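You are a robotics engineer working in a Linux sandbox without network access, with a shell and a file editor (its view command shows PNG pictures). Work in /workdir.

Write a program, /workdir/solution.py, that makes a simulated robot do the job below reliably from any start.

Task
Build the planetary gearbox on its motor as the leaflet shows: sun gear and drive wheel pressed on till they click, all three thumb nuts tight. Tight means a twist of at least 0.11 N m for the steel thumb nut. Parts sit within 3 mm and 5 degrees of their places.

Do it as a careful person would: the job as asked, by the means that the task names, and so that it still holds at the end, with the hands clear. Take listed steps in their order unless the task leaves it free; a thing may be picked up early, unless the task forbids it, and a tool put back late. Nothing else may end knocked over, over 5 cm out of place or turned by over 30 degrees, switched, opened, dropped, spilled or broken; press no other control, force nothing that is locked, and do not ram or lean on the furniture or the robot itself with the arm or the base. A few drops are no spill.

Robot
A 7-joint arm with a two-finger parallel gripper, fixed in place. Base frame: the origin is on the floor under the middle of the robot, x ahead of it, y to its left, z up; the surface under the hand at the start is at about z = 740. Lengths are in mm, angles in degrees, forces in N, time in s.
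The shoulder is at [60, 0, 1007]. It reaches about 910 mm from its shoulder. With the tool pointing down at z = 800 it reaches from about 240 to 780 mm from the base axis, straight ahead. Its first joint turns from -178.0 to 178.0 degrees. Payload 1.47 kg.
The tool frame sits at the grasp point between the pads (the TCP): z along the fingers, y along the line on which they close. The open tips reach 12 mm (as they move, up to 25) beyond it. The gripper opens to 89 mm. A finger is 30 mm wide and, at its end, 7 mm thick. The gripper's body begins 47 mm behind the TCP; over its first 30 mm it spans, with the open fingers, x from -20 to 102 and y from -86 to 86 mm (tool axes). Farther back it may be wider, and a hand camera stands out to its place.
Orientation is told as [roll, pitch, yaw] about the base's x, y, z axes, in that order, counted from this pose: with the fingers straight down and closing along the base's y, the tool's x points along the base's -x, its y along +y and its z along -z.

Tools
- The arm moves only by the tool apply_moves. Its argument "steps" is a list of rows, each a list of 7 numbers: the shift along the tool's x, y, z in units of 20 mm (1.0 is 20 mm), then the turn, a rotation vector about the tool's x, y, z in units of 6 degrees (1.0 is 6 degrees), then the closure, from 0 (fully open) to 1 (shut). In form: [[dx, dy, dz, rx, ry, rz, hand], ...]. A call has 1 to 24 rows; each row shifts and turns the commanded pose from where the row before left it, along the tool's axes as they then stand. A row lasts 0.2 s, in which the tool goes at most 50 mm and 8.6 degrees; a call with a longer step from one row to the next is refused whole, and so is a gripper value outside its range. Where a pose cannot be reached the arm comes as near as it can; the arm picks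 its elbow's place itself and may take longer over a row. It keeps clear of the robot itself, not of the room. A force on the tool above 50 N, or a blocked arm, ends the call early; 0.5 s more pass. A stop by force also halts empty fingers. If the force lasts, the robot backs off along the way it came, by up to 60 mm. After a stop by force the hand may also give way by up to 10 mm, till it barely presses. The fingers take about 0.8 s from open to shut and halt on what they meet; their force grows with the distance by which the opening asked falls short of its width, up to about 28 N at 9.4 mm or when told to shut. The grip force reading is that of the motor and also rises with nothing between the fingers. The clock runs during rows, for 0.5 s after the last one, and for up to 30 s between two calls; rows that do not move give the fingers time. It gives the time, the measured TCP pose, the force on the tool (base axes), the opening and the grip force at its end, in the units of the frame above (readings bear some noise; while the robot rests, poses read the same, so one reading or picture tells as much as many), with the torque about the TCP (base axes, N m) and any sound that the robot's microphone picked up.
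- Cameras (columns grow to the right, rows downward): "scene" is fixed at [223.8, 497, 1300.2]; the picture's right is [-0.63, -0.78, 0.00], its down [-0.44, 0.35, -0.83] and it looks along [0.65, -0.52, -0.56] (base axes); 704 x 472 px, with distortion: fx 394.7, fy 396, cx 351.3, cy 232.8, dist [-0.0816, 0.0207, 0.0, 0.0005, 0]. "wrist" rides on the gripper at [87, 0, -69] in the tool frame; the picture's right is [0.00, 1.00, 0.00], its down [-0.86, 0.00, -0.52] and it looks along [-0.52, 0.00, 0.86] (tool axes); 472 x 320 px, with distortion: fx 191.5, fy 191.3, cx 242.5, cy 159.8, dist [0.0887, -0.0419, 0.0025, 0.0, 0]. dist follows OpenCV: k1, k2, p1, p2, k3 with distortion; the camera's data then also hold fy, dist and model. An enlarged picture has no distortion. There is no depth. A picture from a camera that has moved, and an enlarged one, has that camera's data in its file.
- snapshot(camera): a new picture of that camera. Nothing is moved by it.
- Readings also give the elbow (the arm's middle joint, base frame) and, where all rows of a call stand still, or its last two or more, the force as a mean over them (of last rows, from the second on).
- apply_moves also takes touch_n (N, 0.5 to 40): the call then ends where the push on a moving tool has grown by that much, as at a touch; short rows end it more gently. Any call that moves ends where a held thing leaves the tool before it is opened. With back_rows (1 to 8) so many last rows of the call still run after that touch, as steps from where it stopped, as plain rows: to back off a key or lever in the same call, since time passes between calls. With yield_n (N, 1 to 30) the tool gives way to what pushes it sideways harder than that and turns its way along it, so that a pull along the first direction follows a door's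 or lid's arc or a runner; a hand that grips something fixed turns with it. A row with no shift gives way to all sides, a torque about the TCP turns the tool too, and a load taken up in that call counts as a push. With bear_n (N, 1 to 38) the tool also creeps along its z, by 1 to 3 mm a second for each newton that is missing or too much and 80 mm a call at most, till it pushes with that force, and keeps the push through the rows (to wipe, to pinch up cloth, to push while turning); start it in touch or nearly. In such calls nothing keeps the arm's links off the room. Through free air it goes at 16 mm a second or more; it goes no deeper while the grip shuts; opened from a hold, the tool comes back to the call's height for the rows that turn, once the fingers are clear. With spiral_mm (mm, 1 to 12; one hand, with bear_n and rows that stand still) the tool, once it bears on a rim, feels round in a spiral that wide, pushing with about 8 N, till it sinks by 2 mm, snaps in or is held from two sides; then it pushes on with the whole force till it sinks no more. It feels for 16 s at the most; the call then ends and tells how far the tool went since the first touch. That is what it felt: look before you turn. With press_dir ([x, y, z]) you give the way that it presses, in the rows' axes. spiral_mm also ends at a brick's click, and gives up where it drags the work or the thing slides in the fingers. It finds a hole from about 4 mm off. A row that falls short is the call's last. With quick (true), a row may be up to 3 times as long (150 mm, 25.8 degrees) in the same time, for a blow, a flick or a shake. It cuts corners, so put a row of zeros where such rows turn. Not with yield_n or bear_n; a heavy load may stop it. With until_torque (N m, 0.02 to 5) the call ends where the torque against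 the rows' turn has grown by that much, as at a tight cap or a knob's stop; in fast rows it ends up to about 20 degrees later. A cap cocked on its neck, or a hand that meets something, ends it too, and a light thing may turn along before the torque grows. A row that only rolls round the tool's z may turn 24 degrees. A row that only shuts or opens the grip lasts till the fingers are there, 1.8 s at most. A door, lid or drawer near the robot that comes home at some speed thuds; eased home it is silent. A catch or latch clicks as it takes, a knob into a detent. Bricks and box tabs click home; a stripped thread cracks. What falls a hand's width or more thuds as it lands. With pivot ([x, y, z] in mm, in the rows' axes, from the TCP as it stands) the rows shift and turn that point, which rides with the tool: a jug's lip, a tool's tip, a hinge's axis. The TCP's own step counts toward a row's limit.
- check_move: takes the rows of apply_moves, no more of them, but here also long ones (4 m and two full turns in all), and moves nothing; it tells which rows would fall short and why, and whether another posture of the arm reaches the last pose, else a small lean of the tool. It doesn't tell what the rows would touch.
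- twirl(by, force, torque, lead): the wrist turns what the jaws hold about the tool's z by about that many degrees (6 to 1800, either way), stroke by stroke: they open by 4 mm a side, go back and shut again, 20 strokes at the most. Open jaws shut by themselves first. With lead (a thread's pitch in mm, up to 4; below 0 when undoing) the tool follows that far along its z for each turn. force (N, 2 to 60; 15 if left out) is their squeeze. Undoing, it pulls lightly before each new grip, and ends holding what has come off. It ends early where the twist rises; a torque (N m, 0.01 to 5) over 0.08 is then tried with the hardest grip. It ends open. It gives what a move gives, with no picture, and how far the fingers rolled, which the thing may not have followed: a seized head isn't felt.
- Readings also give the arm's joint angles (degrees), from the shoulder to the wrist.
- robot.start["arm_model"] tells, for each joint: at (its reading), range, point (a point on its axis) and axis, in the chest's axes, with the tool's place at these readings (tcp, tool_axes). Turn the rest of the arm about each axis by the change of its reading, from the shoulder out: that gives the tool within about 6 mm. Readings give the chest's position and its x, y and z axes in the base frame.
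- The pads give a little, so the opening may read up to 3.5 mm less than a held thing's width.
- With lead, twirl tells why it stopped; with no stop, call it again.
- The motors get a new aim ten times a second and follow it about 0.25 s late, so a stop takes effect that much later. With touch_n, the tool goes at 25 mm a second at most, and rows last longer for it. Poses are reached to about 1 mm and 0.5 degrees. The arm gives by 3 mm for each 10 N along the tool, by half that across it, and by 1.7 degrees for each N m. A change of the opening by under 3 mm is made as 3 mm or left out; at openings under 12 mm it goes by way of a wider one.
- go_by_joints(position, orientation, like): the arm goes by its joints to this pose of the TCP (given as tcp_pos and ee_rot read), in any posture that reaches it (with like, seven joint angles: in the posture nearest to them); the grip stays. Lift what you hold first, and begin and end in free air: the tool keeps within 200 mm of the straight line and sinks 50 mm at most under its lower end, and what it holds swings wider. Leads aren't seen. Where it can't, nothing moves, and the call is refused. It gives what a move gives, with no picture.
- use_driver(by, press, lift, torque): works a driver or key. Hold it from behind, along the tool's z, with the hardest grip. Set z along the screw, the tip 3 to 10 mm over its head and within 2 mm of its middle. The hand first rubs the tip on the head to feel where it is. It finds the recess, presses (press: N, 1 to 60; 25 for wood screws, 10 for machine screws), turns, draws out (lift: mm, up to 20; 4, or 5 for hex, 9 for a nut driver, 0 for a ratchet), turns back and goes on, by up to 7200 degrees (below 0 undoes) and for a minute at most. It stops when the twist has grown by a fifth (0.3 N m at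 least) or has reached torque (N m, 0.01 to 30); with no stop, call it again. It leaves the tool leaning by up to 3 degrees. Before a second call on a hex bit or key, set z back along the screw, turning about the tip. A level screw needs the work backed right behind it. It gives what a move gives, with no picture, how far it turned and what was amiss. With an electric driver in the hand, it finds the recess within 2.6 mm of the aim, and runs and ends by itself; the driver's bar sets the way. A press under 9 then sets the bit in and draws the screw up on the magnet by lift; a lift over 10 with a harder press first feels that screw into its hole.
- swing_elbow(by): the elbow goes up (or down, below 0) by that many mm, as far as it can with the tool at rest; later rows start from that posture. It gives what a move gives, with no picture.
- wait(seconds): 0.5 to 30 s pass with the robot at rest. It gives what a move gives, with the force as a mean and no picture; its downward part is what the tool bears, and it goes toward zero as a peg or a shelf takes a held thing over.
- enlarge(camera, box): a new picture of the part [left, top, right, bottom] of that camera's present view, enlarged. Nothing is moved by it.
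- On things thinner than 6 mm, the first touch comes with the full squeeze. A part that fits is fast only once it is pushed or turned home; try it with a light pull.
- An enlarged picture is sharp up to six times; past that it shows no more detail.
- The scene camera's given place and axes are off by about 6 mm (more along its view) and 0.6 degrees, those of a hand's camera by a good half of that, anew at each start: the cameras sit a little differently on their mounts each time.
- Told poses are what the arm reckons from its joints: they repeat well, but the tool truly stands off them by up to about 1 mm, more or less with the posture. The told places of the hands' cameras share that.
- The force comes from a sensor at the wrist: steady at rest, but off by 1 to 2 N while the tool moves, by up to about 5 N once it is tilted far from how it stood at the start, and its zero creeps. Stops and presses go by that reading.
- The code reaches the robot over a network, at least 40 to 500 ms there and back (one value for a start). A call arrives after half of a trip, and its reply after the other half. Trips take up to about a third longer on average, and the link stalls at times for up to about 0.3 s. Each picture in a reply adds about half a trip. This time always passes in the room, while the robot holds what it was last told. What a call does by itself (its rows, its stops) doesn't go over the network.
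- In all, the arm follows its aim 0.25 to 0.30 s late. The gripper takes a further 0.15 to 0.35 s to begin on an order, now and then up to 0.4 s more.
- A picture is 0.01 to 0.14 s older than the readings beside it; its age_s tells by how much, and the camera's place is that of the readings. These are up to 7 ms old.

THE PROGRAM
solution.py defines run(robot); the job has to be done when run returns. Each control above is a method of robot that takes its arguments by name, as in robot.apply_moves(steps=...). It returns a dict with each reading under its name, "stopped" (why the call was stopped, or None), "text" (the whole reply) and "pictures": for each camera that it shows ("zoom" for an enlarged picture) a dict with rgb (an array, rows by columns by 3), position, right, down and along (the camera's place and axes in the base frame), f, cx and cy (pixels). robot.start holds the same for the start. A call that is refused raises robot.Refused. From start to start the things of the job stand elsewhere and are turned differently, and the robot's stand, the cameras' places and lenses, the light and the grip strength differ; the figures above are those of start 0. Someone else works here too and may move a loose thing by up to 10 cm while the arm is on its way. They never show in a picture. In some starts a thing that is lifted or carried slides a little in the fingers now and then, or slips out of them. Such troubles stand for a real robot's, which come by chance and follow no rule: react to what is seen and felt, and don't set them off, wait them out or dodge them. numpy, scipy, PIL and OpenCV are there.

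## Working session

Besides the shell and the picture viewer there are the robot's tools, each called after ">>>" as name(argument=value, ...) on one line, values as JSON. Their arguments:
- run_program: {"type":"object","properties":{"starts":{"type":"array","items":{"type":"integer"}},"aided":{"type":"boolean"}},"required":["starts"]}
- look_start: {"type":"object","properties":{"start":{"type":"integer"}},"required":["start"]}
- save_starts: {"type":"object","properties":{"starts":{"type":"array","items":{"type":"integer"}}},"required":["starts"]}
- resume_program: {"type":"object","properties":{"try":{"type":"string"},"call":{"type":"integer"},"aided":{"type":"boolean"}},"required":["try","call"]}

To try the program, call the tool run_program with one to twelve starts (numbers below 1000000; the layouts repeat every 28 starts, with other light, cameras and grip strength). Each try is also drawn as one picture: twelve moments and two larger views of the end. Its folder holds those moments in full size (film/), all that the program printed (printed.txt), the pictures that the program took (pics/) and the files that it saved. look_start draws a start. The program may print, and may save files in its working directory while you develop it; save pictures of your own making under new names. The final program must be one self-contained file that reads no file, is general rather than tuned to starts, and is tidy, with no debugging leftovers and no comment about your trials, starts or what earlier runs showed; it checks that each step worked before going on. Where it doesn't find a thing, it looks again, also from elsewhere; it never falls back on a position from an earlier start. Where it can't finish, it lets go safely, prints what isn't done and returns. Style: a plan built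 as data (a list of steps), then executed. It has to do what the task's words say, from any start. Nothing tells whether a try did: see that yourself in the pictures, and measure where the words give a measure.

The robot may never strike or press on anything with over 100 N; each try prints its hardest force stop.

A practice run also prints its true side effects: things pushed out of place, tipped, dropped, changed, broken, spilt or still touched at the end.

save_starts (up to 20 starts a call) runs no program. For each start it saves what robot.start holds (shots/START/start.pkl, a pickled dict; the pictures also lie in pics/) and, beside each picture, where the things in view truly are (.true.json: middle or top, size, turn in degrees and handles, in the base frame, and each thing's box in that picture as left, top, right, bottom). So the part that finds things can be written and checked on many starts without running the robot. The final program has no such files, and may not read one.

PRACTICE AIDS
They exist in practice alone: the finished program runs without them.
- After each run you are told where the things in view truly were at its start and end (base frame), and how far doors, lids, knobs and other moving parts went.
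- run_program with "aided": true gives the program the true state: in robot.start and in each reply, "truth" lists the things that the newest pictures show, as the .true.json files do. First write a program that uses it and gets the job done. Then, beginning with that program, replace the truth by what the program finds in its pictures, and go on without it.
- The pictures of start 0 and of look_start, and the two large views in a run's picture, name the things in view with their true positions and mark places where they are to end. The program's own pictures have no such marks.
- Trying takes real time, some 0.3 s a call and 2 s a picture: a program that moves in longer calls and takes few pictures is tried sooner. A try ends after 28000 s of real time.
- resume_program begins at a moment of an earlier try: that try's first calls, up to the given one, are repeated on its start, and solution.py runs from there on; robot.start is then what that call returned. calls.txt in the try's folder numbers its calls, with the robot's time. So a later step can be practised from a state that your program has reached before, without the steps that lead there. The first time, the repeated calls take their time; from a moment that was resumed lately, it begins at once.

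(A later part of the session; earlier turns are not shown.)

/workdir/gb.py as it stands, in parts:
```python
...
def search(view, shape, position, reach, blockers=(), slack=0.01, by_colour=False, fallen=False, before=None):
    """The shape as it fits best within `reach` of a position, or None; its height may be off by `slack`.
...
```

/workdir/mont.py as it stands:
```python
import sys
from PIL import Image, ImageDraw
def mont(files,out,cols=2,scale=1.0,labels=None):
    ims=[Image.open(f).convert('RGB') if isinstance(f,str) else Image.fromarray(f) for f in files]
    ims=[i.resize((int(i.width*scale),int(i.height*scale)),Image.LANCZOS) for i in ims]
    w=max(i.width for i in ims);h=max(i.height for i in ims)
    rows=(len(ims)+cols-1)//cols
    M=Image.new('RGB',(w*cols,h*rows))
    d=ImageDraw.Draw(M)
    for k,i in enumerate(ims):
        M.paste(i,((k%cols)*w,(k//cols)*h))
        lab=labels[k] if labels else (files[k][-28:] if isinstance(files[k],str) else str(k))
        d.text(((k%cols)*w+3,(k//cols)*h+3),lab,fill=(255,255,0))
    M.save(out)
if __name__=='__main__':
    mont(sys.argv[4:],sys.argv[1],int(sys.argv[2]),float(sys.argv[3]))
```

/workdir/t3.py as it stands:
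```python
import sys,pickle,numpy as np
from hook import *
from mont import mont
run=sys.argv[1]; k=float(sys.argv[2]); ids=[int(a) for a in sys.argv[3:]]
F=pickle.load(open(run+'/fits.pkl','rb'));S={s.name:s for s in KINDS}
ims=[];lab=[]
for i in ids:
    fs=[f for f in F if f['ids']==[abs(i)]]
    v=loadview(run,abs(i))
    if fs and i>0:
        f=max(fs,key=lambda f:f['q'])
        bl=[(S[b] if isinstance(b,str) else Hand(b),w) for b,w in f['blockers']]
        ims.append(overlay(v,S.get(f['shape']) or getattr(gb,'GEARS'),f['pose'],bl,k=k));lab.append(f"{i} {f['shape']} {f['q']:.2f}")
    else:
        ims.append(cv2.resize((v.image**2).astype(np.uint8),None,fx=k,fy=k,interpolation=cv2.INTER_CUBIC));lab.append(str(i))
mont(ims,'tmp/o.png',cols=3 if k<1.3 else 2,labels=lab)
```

```bash
cd /workdir && grep -h -i "out of reach" runs/*/log.txt | cut -c1-330 | head -8; grep -l -i "out of reach" runs/*/log.txt; echo; python3 - <<'E'
import re,glob,collections
c=collections.Counter()
for f in glob.glob('runs/02*/log.txt'):
    for l in open(f):
        if l.startswith('#'):
            m=re.search(r"J3 \S+ (.*)$",l)
            if m:
                s=re.sub(r'[-\d.]+','N',m.group(1)).strip()
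                c[s[:170]]+=1
for k,v in c.most_common(45): print(v,k)
E
cat t19.py; cat tmp/a3.py
```

```text
#1191 t1633 mv24  P[578.1 90.3 924.9] R[0.1 -0.7 -30.9] F[0.3 -0.2 -0.3] T[0.04 0.05 0.00] w30.1 g0.1  {'out of reach, approached as far as the arm can': 'row 5 (row 5: joint 7 at its end (1 is at the shoulder); short by 11.0 mm and 7.0 degrees)'}
#1192 t1634 mv7  P[578.1 90.2 924.7] R[0.2 -0.6 -30.9] F[0.3 -0.1 -0.4] T[0.01 0.04 0.01] w30.1 g0.0  {'out of reach, approached as far as the arm can': 'row 1 (row 1: joint 7 at its end (1 is at the shoulder); short by 10.0 mm and 8.0 degrees)'}
#1194 t1636 mv24  P[578.1 90.2 924.6] R[0.2 -0.6 -30.9] F[0.3 -0.2 -0.4] T[0.03 0.05 0.00] w30.1 g0.0  {'out of reach, approached as far as the arm can': 'row 1 (row 1: joint 7 at its end (1 is at the shoulder); short by 11.0 mm and 7.0 degrees)'}
#1199 t1642 mv24  P[578.1 90.1 955.1] R[0.2 -0.6 -30.9] F[0.0 -0.1 -0.6] T[0.02 0.01 0.00] w30.1 g0.0  {'out of reach, approached as far as the arm can': 'row 1 (row 1: joint 7 at its end (1 is at the shoulder); short by 11.0 mm and 7.0 degrees)'}
#1204 t1648 mv24  P[577.6 89.9 985.3] R[0.2 -0.6 -30.9] F[0.2 -0.2 -0.9] T[0.03 0.02 0.00] w30.1 g0.1  {'out of reach, approached as far as the arm can': 'row 1 (row 1: joint 7 at its end (1 is at the shoulder); short by 12.0 mm and 7.0 degrees)'}
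#1206 t1651 mv2  P[576.3 90.2 1003.1] R[0.2 -0.6 -30.9] F[0.1 0.4 -0.3] T[-0.06 0.00 0.01] w30.1 g0.1  {'out of reach, approached as far as the arm can': 'row 2 (row 2: joint 7 at its end (1 is at the shoulder); short by 12.0 mm and 0.0 degrees)'}
#1209 t1653 mv24  P[576.3 90.4 1002.8] R[0.2 -0.6 -30.9] F[0.1 0.3 -0.5] T[-0.04 0.02 0.01] w30.1 g0.0  {'out of reach, approached as far as the arm can': 'row 1 (row 1: joint 7 at its end (1 is at the shoulder); short by 13.0 mm and 7.0 degrees)'}
#1214 t1660 mv24  P[575.4 89.7 1033.1] R[-0.2 -0.3 -30.4] F[0.2 -0.1 -0.4] T[0.02 0.03 0.01] w30.1 g0.0  {'out of reach, approached as far as the arm can': 'row 1 (row 1: joint 7 at its end (1 is at the shoulder); short by 13.0 mm and 7.0 degrees)'}
runs/009_start60/log.txt
runs/016_start162/log.txt
runs/017_start153/log.txt
runs/023_start190/log.txt
runs/024_start207/log.txt
runs/026_start215/log.txt
runs/026_start223/log.txt

15421 
857 STOP row N: touch
243 STOP row N: the torque grew by the amount asked
87 {'heard': 'snap'}
49 STOP forced: the held thing left the tool
43 STOP row N: it sank and bears again, or is held from two sides {'the tool went since the first touch': [N, N, N]}
35 {'the tool went since the first touch': [N, N, N]}
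26 {'heard': 'thud'}
21 STOP row N: the held thing left the tool
7 STOP row N: the held thing left the tool {'heard': 'thud'}
7 {'out of reach, approached as far as the arm can': 'row N (row N: the arm is stretched; short by N mm and N degrees)'}
3 STOP row N: the force on the tool passed its limit at N N (the readings are from after the stop)
import glob,re,sys,pickle,collections,os
from hook import *
S={s.name:s for s in KINDS}
def chroma(c):
    c=2*np.log(c+1);return np.stack([c[...,0]-c[...,1],c[...,1]-c[...,2]],-1)
rows=[]
for d in sorted(glob.glob('runs/02[0-6]_*')):
    if not os.path.exists(d+'/fits.pkl'): continue
    F=pickle.load(open(d+'/fits.pkl','rb'));st=int(d.split('start')[1])
    ids=sorted(int(os.path.basename(p)[:4]) for p in glob.glob(d+'/v/*.pkl'))[:6]
    if not ids: continue
    wood=np.median(np.vstack([chroma(loadview(d,i).smooth[::8,::8]).reshape(-1,2) for i in ids]),0)
    m=[l for l in open(d+'/log.txt') if l.startswith('THING motor')]
    if not m: continue
    mot=[f for f in F if f['shape']=='motor' and f['q']>0.6][-1]['pose']
    mot=turned_near(mot,bearing(mot[:2,3]-(60,0)),120)
    for f in F:
        if f['tag']!='search' or f['q']<0.45 or f['shape']=='motor' or f['pose'][2,3]>775: continue
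        v=loadview(d,f['ids'][0]);sh=S[f['shape']];mid=sh.middle(f['pose'])
        px=v.pixels(arc(sh.radius+14,0)[:,:3]+(*mid[:2],740));px=px[v.shows(px)]
        if len(px)<5: continue
        c=chroma(sample(v.smooth,px[None])[0])-wood
        rows.append((d[5:],f['ids'][0],f['shape'],f['q'],*transform(inverse(mot),mid)[:2],lean_of(f['pose']),c,wood))
pickle.dump(rows,open('tmp/chroma.pkl','wb'));print(len(rows))
import pickle,numpy as np
R=pickle.load(open('tmp/chroma.pkl','rb'))
print('wood',np.array([r[8] for r in R]).min(0),np.array([r[8] for r in R]).max(0))
w=np.array([np.percentile(r[7].sum(1),70) for r in R]);dep=np.array([r[4] for r in R])
print(np.histogram(w,np.arange(-0.8,0.6,0.1)))
for r,x in zip(R,w):
    if x<-0.15 or r[4]>235: print(r[0],r[1],r[2][:8],'q%.2f depth %.0f side %.0f lean %.0f'%r[3:7],'w70 %.2f w50 %.2f'%(x,np.median(r[7].sum(1))),'share %.2f'%(np.abs(r[7]).max(1)<0.15).mean())
```

View /workdir/start0/pics/000_scene.png

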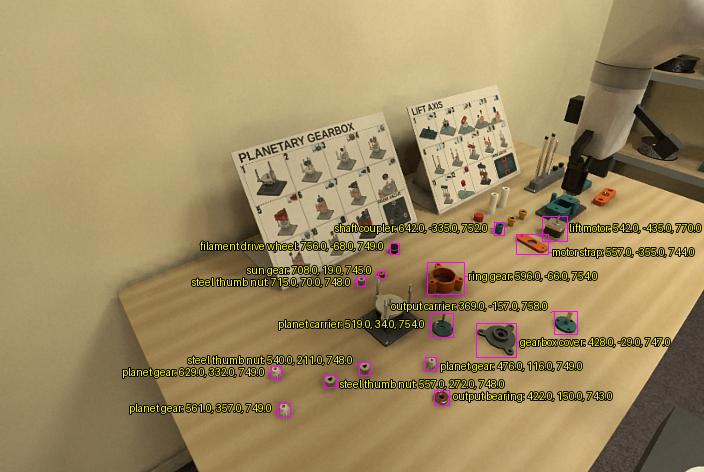

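```bash
cd /workdir && for r in 023_start190 024_start207 026_start215 026_start223; do echo == $r; grep -i -B2 -A1 "out of reach" runs/$r/log.txt | cut -c1-290 | head -12; done; python3 tmp/a3.py | head -60
```

```text
== 023_start190
TURNED planet gear -84
GRASP planet gear True tilt 0 swing 0 wrist 0
#364 t868 mv8  P[353.2 -512.6 972.9] R[0.1 -21.9 134.4] F[0.1 0.8 -0.3] T[-0.09 0.04 0.04] w21.8 g0.1 J3 -36  {'out of reach, approached as far as the arm can': 'row 7 (row 7: the arm is stretched; short by 27.0 mm and 0.0 degrees)'}
#365 t870 go_by_joints  P[298.9 -416.8 999.8] R[-0.1 -0.1 119.9] F[0.3 -0.2 0.1] T[0.04 0.06 0.01] w21.8 g0.0 J3 -3  
== 024_start207
TURNED steel thumb nut -84
GRASP steel thumb nut True tilt 0 swing 0 wrist 1
#600 t1078 mv8  P[622.4 223.3 957.2] R[0.1 -21.8 -128.9] F[-0.1 0.6 0.0] T[-0.11 -0.05 0.02] w26.7 g0.2 J3 43  {'out of reach, approached as far as the arm can': 'row 6 (row 6: the arm is stretched; short by 16.0 mm and 0.0 degrees)'}
#601 t1081 go_by_joints  P[506.1 176.3 999.2] R[-0.1 0.0 -158.4] F[-0.4 0.2 0.0] T[-0.07 -0.10 0.01] w26.7 g0.1 J3 3  
== 026_start215
#469 t986 mv3 {'touch_n': 4} P[706.5 186.9 767.8] R[0.4 50.3 140.3] F[-2.9 -2.3 2.9] T[0.09 -0.30 0.28] w26.9 g0.0 J3 -25  
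#470 t988 mv2  P[707.3 188.5 767.8] R[0.3 50.0 140.4] F[-1.3 -1.2 2.4] T[0.14 -0.35 0.29] w16.6 g27.8 J3 -24  
#471 t992 mv24  P[705.2 186.3 811.7] R[0.1 -11.5 -172.8] F[0.0 -0.5 -0.7] T[0.04 0.03 -0.01] w16.6 g28.3 J3 16  {'out of reach, approached as far as the arm can': 'row 15 (row 15: the arm is stretched; short by 1.0 mm and 6.0 degrees)'}
#472 t994 mv15  P[675.0 140.8 814.9] R[-2.5 -8.5 -175.8] F[3.6 2.3 -2.7] T[0.13 -0.01 0.04] w16.6 g27.8 J3 13 STOP row 6: the force on the tool passed its limit at 56 N (the readings are from after the stop) 
== 026_start223
TURNED sun gear -84
GRASP sun gear True tilt 0 swing 0 wrist 4
#147 t281 mv8  P[587.8 290.4 964.1] R[-0.1 -22.1 -121.8] F[-0.5 0.2 -0.5] T[-0.05 -0.04 0.03] w27.1 g0.0 J3 -23  {'out of reach, approached as far as the arm can': 'row 6 (row 6: the arm is stretched; short by 10.0 mm and 0.0 degrees)'}
#148 t283 go_by_joints  P[480.6 231.5 1000.1] R[-0.2 -0.1 -151.0] F[0.1 -0.1 0.0] T[-0.01 0.02 -0.01] w27.1 g0.1 J3 -2  
--
TURNED sun gear -72
GRASP sun gear False tilt 62 swing -84 wrist 31
#160 t327 mv8  P[588.1 290.7 963.7] R[-0.1 -21.8 -122.2] F[-0.1 -0.1 -0.3] T[0.01 0.01 0.01] w27.1 g0.0 J3 22  {'out of reach, approached as far as the arm can': 'row 6 (row 6: the arm is stretched; short by 10.0 mm and 0.0 degrees)'}
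#161 t330 go_by_joints  P[480.5 230.3 1000.1] R[-0.1 -0.1 -151.2] F[0.3 -0.1 0.1] T[0.01 0.04 -0.01] w27.1 g0.0 J3 3  
--
TURNED sun gear -72
GRASP sun gear False tilt 62 swing -84 wrist -31
wood [0.0325067  0.18930387] [0.27195144 0.4211161 ]
(array([   0,    0,    0,    0,    1,   32,    6,  457, 1713,  237,   33,
         11,    6]), array([-8.00000000e-01, -7.00000000e-01, -6.00000000e-01, -5.00000000e-01,
       -4.00000000e-01, -3.00000000e-01, -2.00000000e-01, -1.00000000e-01,
       -2.22044605e-16,  1.00000000e-01,  2.00000000e-01,  3.00000000e-01,
        4.00000000e-01,  5.00000000e-01]))
020_start168 41 steel th q0.46 depth 313 side -251 lean 0 w70 -0.23 w50 -0.25 share 0.15
020_start174 35 steel th q0.47 depth 242 side -125 lean 0 w70 -0.24 w50 -0.25 share 0.04
020_start174 36 steel th q0.48 depth 243 side -176 lean 0 w70 -0.24 w50 -0.25 share 0.05
020_start177 33 drive wh q0.46 depth 307 side 14 lean 0 w70 -0.26 w50 -0.27 share 0.06
021_start181 272 planet g q0.52 depth 236 side 1 lean 90 w70 0.02 w50 -0.25 share 0.35
021_start181 305 planet g q0.51 depth 244 side 2 lean 90 w70 -0.01 w50 -0.25 share 0.35
021_start181 339 planet g q0.49 depth 254 side -17 lean 90 w70 -0.24 w50 -0.25 share 0.21
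021_start181 341 planet g q0.48 depth 256 side -7 lean 90 w70 -0.03 w50 -0.08 share 0.95
021_start181 343 planet g q0.50 depth 253 side -18 lean 90 w70 -0.02 w50 -0.07 share 0.94
021_start181 345 planet g q0.46 depth 255 side -18 lean 90 w70 -0.02 w50 -0.03 share 0.93
021_start184 56 output b q0.74 depth 238 side -213 lean 0 w70 0.05 w50 0.04 share 1.00
021_start186 371 sun gear q0.58 depth 262 side 29 lean 90 w70 -0.23 w50 -0.24 share 0.06
023_start192 35 output b q0.52 depth 353 side -82 lean 0 w70 -0.24 w50 -0.25 share 0.00
023_start192 311 sun gear q0.56 depth 192 side 49 lean 90 w70 -0.25 w50 -0.25 share 0.08
023_start192 363 sun gear q0.48 depth 229 side 55 lean 90 w70 -0.22 w50 -0.24 share 0.11
023_start192 364 sun gear q0.59 depth 232 side -58 lean 90 w70 -0.25 w50 -0.25 share 0.08
023_start192 644 sun gear q0.48 depth 261 side 49 lean 90 w70 -0.24 w50 -0.24 share 0.15
023_start197 682 drive wh q0.49 depth 248 side -14 lean 0 w70 -0.22 w50 -0.24 share 0.39
023_start197 699 drive wh q0.46 depth 249 side -14 lean 0 w70 -0.22 w50 -0.24 share 0.34
023_start197 716 drive wh q0.45 depth 249 side -14 lean 0 w70 -0.23 w50 -0.24 share 0.31
023_start197 851 drive wh q0.47 depth 253 side -14 lean 0 w70 -0.23 w50 -0.23 share 0.21
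023_start198 21 steel th q0.49 depth -16 side 25 lean 0 w70 -0.30 w50 -0.33 share 0.05
024_start200 43 drive wh q0.48 depth 282 side -34 lean 0 w70 -0.26 w50 -0.26 share 0.05
024_start200 43 drive wh q0.48 depth 282 side -34 lean 0 w70 -0.26 w50 -0.26 share 0.05
024_start204 43 drive wh q0.46 depth 305 side -4 lean 0 w70 -0.24 w50 -0.25 share 0.06
025_start212 38 output b q0.54 depth 238 side -222 lean 0 w70 0.04 w50 0.03 share 1.00
025_start212 41 drive wh q0.45 depth 294 side 129 lean 0 w70 -0.26 w50 -0.27 share 0.01
025_start212 218 output b q0.84 depth 237 side -217 lean 0 w70 0.02 w50 -0.01 share 1.00
025_start214 158 planet g q0.46 depth -15 side 30 lean 90 w70 -0.16 w50 -0.23 share 0.48
025_start217 37 drive wh q0.50 depth 294 side 33 lean 0 w70 -0.25 w50 -0.26 share 0.06
025_start218 37 drive wh q0.46 depth 251 side -112 lean 0 w70 -0.06 w50 -0.06 share 1.00
025_start220 39 output b q0.58 depth 327 side -158 lean 0 w70 -0.25 w50 -0.25 share 0.01
025_start220 42 steel th q0.54 depth 333 side -3 lean 0 w70 -0.21 w50 -0.26 share 0.29
025_start221 59 steel th q0.59 depth -22 side 27 lean 0 w70 -0.22 w50 -0.31 share 0.27
025_start221 468 planet g q0.53 depth -14 side 34 lean 90 w70 -0.17 w50 -0.24 share 0.40
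026_start214 52 steel th q0.54 depth 313 side 48 lean 0 w70 -0.19 w50 -0.23 share 0.26
026_start214 215 sun gear q0.59 depth 260 side 28 lean 90 w70 -0.23 w50 -0.24 share 0.04
026_start214 218 sun gear q0.78 depth 275 side 41 lean 90 w70 0.04 w50 -0.10 share 0.85
026_start216 604 planet g q0.56 depth -10 side -28 lean 90 w70 -0.18 w50 -0.27 share 0.25
026_start217 38 drive wh q0.49 depth 294 side 33 lean 0 w70 -0.26 w50 -0.26 share 0.06
026_start217 38 drive wh q0.47 depth 294 side 33 lean 0 w70 -0.26 w50 -0.26 share 0.06
026_start218 38 drive wh q0.48 depth 252 side -113 lean 0 w70 -0.06 w50 -0.06 share 1.00
026_start218 38 drive wh q0.48 depth 252 side -113 lean 0 w70 -0.06 w50 -0.06 share 1.00
026_start221 38 output b q0.47 depth 422 side -37 lean 0 w70 -0.24 w50 -0.25 share 0.00
026_start221 59 steel th q0.56 depth -22 side 26 lean 0 w70 -0.22 w50 -0.30 share 0.26
026_start224 36 drive wh q0.45 depth 306 side -49 lean 0 w70 -0.24 w50 -0.25 share 0.05
026_start225 41 steel th q0.48 depth 365 side -10 lean 0 w70 -0.24 w50 -0.25 share 0.17
026_start225 59 steel th q0.68 depth -22 side 22 lean 0 w70 -0.32 w50 -0.34 share 0.08
026_start226 23 steel th q0.46 depth -21 side -23 lean 0 w70 -0.20 w50 -0.22 share 0.40
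026_start226 43 steel th q0.55 depth 313 side -99 lean 0 w70 -0.25 w50 -0.26 share 0.15
```

```bash
cd /workdir && grep -n -A14 "v\[215\]" runs/026_start214/log.txt | cut -c1-230 | head -40; python3 t3.py runs/026_start214 1 215 218; grep -h -o '"name": "[^"]*"' shots/0/pics/000_scene.true.json | sort | uniq -c | head -30
```

```text
232:   search sun gear v[215] [904.08 -18.88 748.67] yaw 32.1 lean 90 q 0.59 n 266
233-   search sun gear v[216] none
234-NOTE sun gear True [906.7 -23.1 748.7] lean 90 q 0.59
235-GRASP sun gear False tilt 55 swing 0 wrist 14
236-#217 t314 mv19  P[895.4 -24.0 815.2] R[0.2 54.7 -167.7] F[-0.7 0.3 0.4] T[-0.03 0.04 -0.03] w21.8 g0.1 J3 27  
237-   search sun gear v[218] [920.96 -4.51 748.67] yaw 10.3 lean 90 q 0.78 n 161
238-CONFIRM sun gear False True [921.8 -9.4 748.6] lean 90 to -81
239-GRASP sun gear False tilt 48 swing 0 wrist 0
240-#219 t323 mv8  P[895.3 -26.3 999.0] R[0.2 54.7 -167.8] F[0.0 0.3 0.1] T[-0.02 0.06 -0.02] w21.8 g0.1 J3 17  
241-#220 t325 go_by_joints  P[540.0 -13.9 1000.5] R[0.2 0.2 178.6] F[-0.1 0.2 0.5] T[-0.04 0.01 0.01] w21.8 g0.1 J3 3  
242-#221 t329 mv18  P[914.0 -9.3 851.8] R[-0.3 48.1 179.3] F[-1.4 -0.3 1.0] T[0.01 0.05 0.00] w21.4 g0.0 J3 0 STOP row 18: the force on the tool passed its limit at 50 N (the readings are from after the stop) 
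243-Traceback (most recent call last):
244-  File "solution.py", line 15, in run
245-    B.perform(st)
246-    ~~~~~~~~~^^^^
      1 "name": "filament drive wheel"
      1 "name": "gearbox cover"
      1 "name": "lift motor"
      1 "name": "motor strap"
      1 "name": "output bearing"
      1 "name": "output carrier"
      1 "name": "planet carrier"
      3 "name": "planet gear"
      1 "name": "ring gear"
      1 "name": "shaft coupler"
      3 "name": "steel thumb nut"
      1 "name": "sun gear"
```

View /workdir/tmp/o.png

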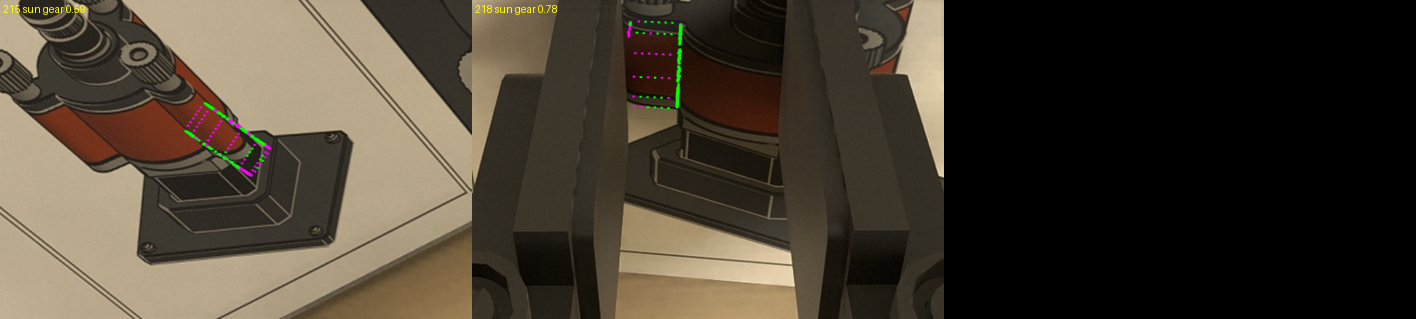

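```bash
cd /workdir && python3 - <<'E'
import re,glob,collections
for f in sorted(glob.glob('runs/02[0-6]*/log.txt')):
    L=open(f).read().split('\n')
    for i,l in enumerate(L):
        if 'spiral' in l:
            g=[x for x in L[max(0,i-2):i] if x.startswith('GAP')]
            went=re.search(r"touch': (\[.*?\])",l)
            nxt=next((x for x in L[i+1:i+4] if x.startswith('GAP')),'')
            print(f[5:17],g[-1][4:] if g else '?', 'STOP' if 'STOP' in l else 'ran', went and went.group(1), nxt[-6:])
E
```

```text
020_start168 sun gear 8.64 STOP [-0.5, 0.1, -8.1] 
020_start168 planet gear 20.89 STOP [-0.8, 0.1, -8.6] 
020_start169 sun gear 9.44 STOP [-0.7, -0.2, -8.7] 
020_start169 ring gear 41.70 STOP [-0.9, -0.1, -41.5] 
020_start172 sun gear 8.72 ran [0.5, 0.5, -1.1] 
020_start174 planet carrier 2.36 STOP [-0.2, 0.2, -2.8] 
020_start174 ring gear 40.31 ran [-0.5, -0.1, -0.6] 
020_start174 gearbox cover 12.46 ran [-0.7, 0.0, -1.2] 
020_start175 gearbox cover 12.34 STOP [-0.8, -0.1, -0.8] 
020_start176 planet gear 7.47 STOP [-1.5, 0.4, 0.2] 
020_start176 ring gear 10.06 STOP [-0.3, 0.4, -9.2] 
020_start177 planet carrier 2.44 ran [-0.2, 0.6, 0.0] 
020_start178 output bearing 3.73 STOP [-2.0, -0.5, -0.3] 
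021_start179 gearbox cover 11.97 ran [-0.5, 0.0, -1.8] 
021_start180 planet gear 21.11 STOP [-1.8, 0.0, 0.1] 
021_start182 sun gear 8.49 ran [0.2, -0.5, -1.2] 
021_start182 planet gear 8.24 STOP [-0.9, 1.1, 0.1] 
021_start187 sun gear 8.41 STOP [1.4, 0.4, -1.9] 
023_start189 planet gear 24.52 STOP [-2.5, 0.6, -15.4] r 5.13
023_start189 planet gear 5.13 ran [0.7, -0.2, -0.3] 
023_start190 planet gear 17.77 ran [-0.3, -0.5, -0.5] 
023_start191 planet gear 7.30 STOP [-1.9, -0.1, -0.1] 
023_start191 gearbox cover 12.06 ran [-0.8, 0.5, -0.3] 
023_start193 steel thumb nut 8.79 STOP [-0.5, -0.2, -0.2] 
023_start197 planet gear 20.49 ran [0.1, -0.4, -0.1] 
023_start199 planet carrier 11.86 ran [-1.2, -0.8, -0.7] 
024_start201 planet gear 7.35 ran [-1.2, 0.7, -0.4] 
024_start201 ring gear 5.98 ran [1.0, 0.0, -1.3] r 4.45
024_start201 ring gear 4.45 ran [0.4, 0.1, -1.5] 
024_start201 drive wheel 2.88 ran [0.6, 0.5, -0.3] 
024_start202 sun gear 9.26 STOP [-0.8, -0.1, -8.9] 
024_start202 ring gear 40.86 STOP [-0.8, 0.0, -41.5] 
024_start202 gearbox cover 12.07 ran [-0.5, -0.3, 0.0] 
024_start203 output carrier 8.94 ran [0.5, -0.2, 0.3] 
024_start204 planet gear 22.32 STOP [-2.5, 0.0, -17.2]  -0.76
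024_start204 output carrier 8.53 ran [1.6, 1.4, -1.1] 
024_start205 steel thumb nut 8.40 STOP [-0.6, -0.1, -0.2] 
024_start208 sun gear 20.75 STOP [-1.0, 3.3, -10.1]  10.85
024_start208 sun gear 10.85 STOP [-0.5, -3.0, -7.7] r 3.09
024_start208 sun gear 3.09 ran [-1.1, -0.5, -0.6] 
024_start208 sun gear 8.95 STOP [-1.3, 0.0, -6.3] r 2.81
024_start208 sun gear 2.81 STOP [-0.7, -0.1, 0.3] 
024_start209 ring gear 9.72 ran [-0.5, 0.5, -2.3] r 7.21
024_start209 ring gear 7.21 STOP [-0.3, 0.1, -8.2] 
024_start211 planet gear 7.78 ran [0.0, -0.9, -0.1] 
024_start211 output carrier 2.56 ran [-0.7, -1.1, -0.2] 
024_start211 gearbox cover 12.81 STOP [-0.2, -0.1, -12.5] 
025_start213 planet gear 21.36 STOP [0.3, -0.6, -12.7] 
025_start214 planet gear 17.49 ran [3.9, 2.7, -1.1]  16.17
025_start214 planet gear 16.17 ran [-5.7, -2.9, -0.1] 
025_start216 planet gear 20.77 STOP [-1.8, 0.0, 0.2] 
025_start216 planet gear 7.27 ran [0.7, 2.0, -0.3] 
025_start217 planet gear 7.62 STOP [-1.7, -0.1, 0.1] 
025_start218 planet gear 23.03 STOP [-2.6, 3.0, -14.4] r 8.32
025_start218 planet gear 8.32 STOP [0.6, 1.7, -8.9] 
025_start219 planet gear 7.59 STOP [-1.5, -0.4, 0.0] 
025_start219 gearbox cover 12.83 STOP [0.0, 0.0, -12.1] 
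025_start221 sun gear 8.52 ran [-0.4, 0.5, -0.3] 
025_start222 sun gear 8.66 STOP [-0.6, -0.1, -8.3] 
025_start222 planet gear 27.72 STOP [1.1, 5.0, -5.8]  21.82
025_start222 planet gear 21.82 STOP [-2.8, -2.4, -22.4] 
025_start223 sun gear 8.67 STOP [-0.6, -0.2, -8.5] 
025_start223 planet gear 20.55 STOP [0.2, -0.1, -7.5] 
026_start214 sun gear 8.81 ran [1.3, 0.6, -2.6] 
026_start216 planet gear 20.44 STOP [-1.3, -0.1, -8.5] 
026_start217 sun gear 8.70 STOP [-0.8, 0.0, -8.4] 
026_start224 sun gear 8.55 ran [1.3, -0.2, -2.0] 
026_start224 planet gear 22.65 STOP [-1.8, 2.8, -23.2] 
026_start225 planet gear 17.60 ran [0.9, 0.6, -1.0] 
026_start225 planet gear 17.55 ran [-0.1, -0.2, -0.3] 
026_start225 planet gear 17.07 ran [1.5, 0.6, -0.9] 
026_start225 planet gear 17.74 ran [0.0, 0.7, -0.6] 
026_start225 planet gear 17.62 ran [0.4, -0.7, -0.6] 
026_start225 planet gear 17.89 ran [1.2, 1.1, -1.1] 
026_start225 planet gear 17.37 ran [0.3, 1.1, -0.7] 
026_start226 planet gear 7.53 STOP [-1.6, -0.4, 0.0] 
026_start228 planet gear 7.49 STOP [-1.8, -0.7, 0.1] 
026_start228 ring gear 9.78 STOP [-0.7, -0.1, 0.5] 
```

```bash
cd /workdir && for r in 026_start214 026_start224 025_start221 021_start182; do echo == $r; grep -m1 -B2 -A9 "spiral" runs/$r/log.txt | cut -c1-220; done
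```

```text
== 026_start214
#107 t115 mv13 {'touch_n': 5} P[658.5 -50.3 827.6] R[0.2 0.0 -179.9] F[-0.6 0.2 0.2] T[0.00 -0.02 0.00] w17.2 g27.1 J3 -1 STOP row 9: touch 
GAP sun gear 8.81
#108 t132 mv6 {'bear_n': 8, 'spiral_mm': 2.5} P[660.0 -49.5 817.1] R[0.7 0.0 -179.5] F[-0.7 -0.6 7.7] T[-0.09 0.10 0.06] w17.2 g26.5 J3 -1  {'the tool went since the first touch': [1.3, 0.6, -2.6]}
#109 t134 mv2  P[660.0 -49.5 817.3] R[0.7 0.0 -179.5] F[-0.4 -0.0 0.3] T[0.00 -0.04 0.01] w22.2 g0.2 J3 -1  
#110 t136 mv3  P[657.5 -46.2 823.9] R[0.8 -0.4 -179.6] F[0.0 -3.6 -0.7] T[-0.04 -0.07 0.05] w22.6 g2.3 J3 -1  
#111 t137 mv1  P[658.1 -49.5 823.6] R[0.7 -0.3 -179.8] F[-0.5 -5.2 0.1] T[-0.12 -0.04 0.07] w16.8 g21.7 J3 -1  
#112 t138 mv3  P[657.6 -47.3 840.4] R[-0.2 0.1 -179.7] F[-0.6 -0.1 0.0] T[0.00 -0.08 0.00] w16.8 g21.3 J3 -0  
#113 t140 mv12 {'touch_n': 4} P[657.6 -47.5 833.3] R[-0.2 0.1 -179.7] F[-0.3 0.0 1.0] T[-0.01 -0.02 0.01] w16.8 g22.1 J3 -0 STOP row 8: touch 
#114 t143 mv12 {'bear_n': 24.0} P[661.6 -50.1 817.0] R[-0.1 0.4 -179.8] F[-3.6 -1.0 16.4] T[-0.01 0.40 0.02] w16.8 g20.5 J3 -1  
#115 t145 mv4  P[657.1 -47.2 824.3] R[-0.2 0.0 -179.2] F[0.0 -0.3 0.0] T[0.03 0.01 0.01] w16.8 g21.1 J3 -0  
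#116 t146 mv2  P[658.9 -50.5 830.7] R[-0.2 0.0 -179.3] F[-0.3 0.0 -0.1] T[-0.01 -0.03 0.01] w16.8 g20.8 J3 -0  
DROP sun gear from motor 12 z 91
== 026_start224
#94 t101 mv13 {'touch_n': 5} P[608.4 100.2 828.0] R[0.0 -0.3 179.6] F[-0.1 -0.1 0.0] T[0.02 -0.02 0.00] w17.2 g28.2 J3 6 STOP row 9: touch 
GAP sun gear 8.55
#95 t118 mv6 {'bear_n': 8, 'spiral_mm': 2.5} P[609.6 100.0 818.1] R[0.1 -0.4 177.7] F[-1.1 -0.1 7.7] T[0.00 0.11 0.01] w17.2 g27.8 J3 5  {'the tool went since the first touch': [1.3, -0.2, -2.0]}
#96 t120 mv2  P[609.5 99.9 818.2] R[0.1 -0.4 177.7] F[0.3 -0.3 0.3] T[0.02 0.03 -0.01] w22.5 g0.1 J3 5  
#97 t121 mv3  P[607.6 100.3 827.8] R[0.1 -0.5 178.5] F[0.2 -0.5 -0.2] T[0.07 0.03 -0.01] w22.5 g0.1 J3 5  
#98 t123 mv1  P[607.7 100.3 828.2] R[0.2 -0.5 178.5] F[0.1 -0.5 0.7] T[0.06 0.03 -0.01] w6.7 g0.5 J3 5  
#99 t124 mv3  P[606.8 100.1 840.4] R[0.1 -0.5 178.5] F[-0.4 0.1 -0.2] T[-0.02 -0.07 -0.01] w6.7 g0.0 J3 5  
#100 t127 mv12 {'touch_n': 4} P[607.4 100.4 828.4] R[-0.2 -0.2 178.5] F[0.1 -0.2 0.5] T[0.01 0.04 0.00] w6.7 g0.1 J3 5 STOP row 12: touch 
#101 t130 mv12 {'bear_n': 24.0} P[609.2 100.5 826.9] R[-0.2 -0.1 178.5] F[-6.8 -1.6 21.1] T[-0.02 0.50 0.00] w6.7 g0.0 J3 5  {'heard': 'snap'}
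#102 t131 mv4  P[606.8 100.5 836.4] R[-0.2 -0.2 178.5] F[0.0 -0.4 -0.1] T[0.06 0.01 -0.01] w6.7 g0.0 J3 5  
#103 t132 mv2  P[608.2 99.6 848.0] R[0.1 0.2 178.5] F[0.2 -0.4 0.0] T[0.06 0.02 -0.01] w6.7 g0.1 J3 5  
PUSH sun gear 24.0 -0.28 True
== 025_start221
#97 t122 mv13 {'touch_n': 5} P[608.7 100.5 828.1] R[0.1 0.0 -179.3] F[0.4 -0.2 -0.2] T[0.01 0.07 0.00] w17.1 g24.7 J3 9 STOP row 9: touch 
GAP sun gear 8.52
#98 t140 mv6 {'bear_n': 8, 'spiral_mm': 2.5} P[608.3 101.0 820.0] R[-0.1 0.5 -177.0] F[0.0 -1.2 7.2] T[0.05 0.18 0.01] w17.1 g26.0 J3 9  {'the tool went since the first touch': [-0.4, 0.5, -0.3]}
#99 t142 mv2  P[608.2 101.0 820.1] R[-0.2 0.4 -176.9] F[0.1 -0.7 -0.0] T[0.09 0.04 -0.01] w22.4 g0.0 J3 9  
#100 t143 mv3  P[607.2 103.2 830.1] R[-0.2 0.4 -177.4] F[-0.2 -0.5 -0.4] T[0.07 -0.01 -0.01] w22.4 g0.1 J3 9  
#101 t145 mv1  P[607.3 103.2 830.0] R[-0.2 0.4 -177.4] F[-0.1 -0.6 -0.4] T[0.07 -0.01 0.00] w6.8 g0.0 J3 9  
#102 t146 mv3  P[606.8 100.4 841.4] R[0.0 0.0 -177.4] F[0.3 -0.7 -0.5] T[0.10 0.06 0.01] w6.8 g0.1 J3 9  
#103 t149 mv12 {'touch_n': 4} P[607.4 100.8 828.4] R[0.0 -0.1 -177.4] F[-0.3 -0.7 0.1] T[0.09 -0.01 0.00] w6.8 g0.0 J3 9 STOP row 10: touch 
#104 t152 mv12 {'bear_n': 24.0} P[608.1 100.5 827.2] R[0.0 -0.2 -177.3] F[-8.9 -2.1 21.1] T[0.02 0.58 0.01] w7.2 g0.7 J3 9  {'heard': 'snap'}
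#105 t154 mv4  P[607.0 100.4 837.3] R[0.0 -0.1 -177.4] F[0.4 -0.7 -0.5] T[0.10 0.08 -0.01] w6.8 g0.1 J3 9  
#106 t155 mv2  P[608.0 100.8 849.4] R[0.0 0.0 -177.4] F[-0.1 -0.6 -0.3] T[0.09 0.00 0.00] w6.8 g0.0 J3 9  
PUSH sun gear 24.0 -0.58 True
== 021_start182
#94 t100 mv13 {'touch_n': 5} P[607.7 99.6 828.1] R[0.2 -0.1 179.1] F[-0.3 0.1 0.3] T[-0.03 -0.05 0.00] w17.2 g28.1 J3 14 STOP row 9: touch 
GAP sun gear 8.49
#95 t118 mv6 {'bear_n': 8, 'spiral_mm': 2.5} P[607.8 99.4 820.2] R[-0.9 0.6 179.4] F[-0.1 -0.1 7.7] T[0.01 0.15 -0.02] w17.2 g27.9 J3 14  {'the tool went since the first touch': [0.2, -0.5, -1.2]}
#96 t120 mv2  P[607.7 99.4 820.4] R[-0.8 0.5 179.3] F[-0.1 0.0 0.6] T[-0.02 -0.03 0.01] w22.4 g0.1 J3 14  
#97 t121 mv3  P[607.4 97.3 830.4] R[-0.8 0.5 -179.7] F[-0.1 0.2 0.0] T[-0.05 -0.02 0.00] w22.4 g0.1 J3 14  
#98 t122 mv1  P[607.4 97.3 830.4] R[-0.8 0.5 -179.7] F[-0.1 0.3 0.1] T[-0.06 -0.03 -0.01] w6.8 g0.1 J3 14  
#99 t124 mv3  P[606.7 99.0 840.2] R[-0.2 0.2 -179.7] F[0.1 0.1 0.2] T[-0.02 0.00 -0.01] w6.8 g0.0 J3 14  
#100 t126 mv12 {'touch_n': 4} P[606.6 99.1 828.1] R[-0.2 0.2 -179.7] F[0.0 0.1 1.1] T[-0.04 0.01 0.00] w6.8 g0.1 J3 14 STOP row 12: touch 
#101 t130 mv12 {'bear_n': 24.0} P[607.6 99.6 826.8] R[-0.2 0.1 -179.7] F[-8.9 -1.6 21.5] T[-0.09 0.52 0.01] w6.8 g0.6 J3 14  {'heard': 'snap'}
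#102 t131 mv4  P[606.5 99.1 837.4] R[-0.2 0.2 -179.7] F[-0.2 0.2 0.2] T[-0.04 -0.03 -0.01] w6.8 g0.0 J3 14  
#103 t132 mv2  P[607.3 100.4 849.4] R[0.0 -0.2 -179.7] F[-0.1 0.2 0.0] T[-0.04 -0.03 0.00] w6.8 g0.0 J3 14  
PUSH sun gear 24.0 -0.38 True
```

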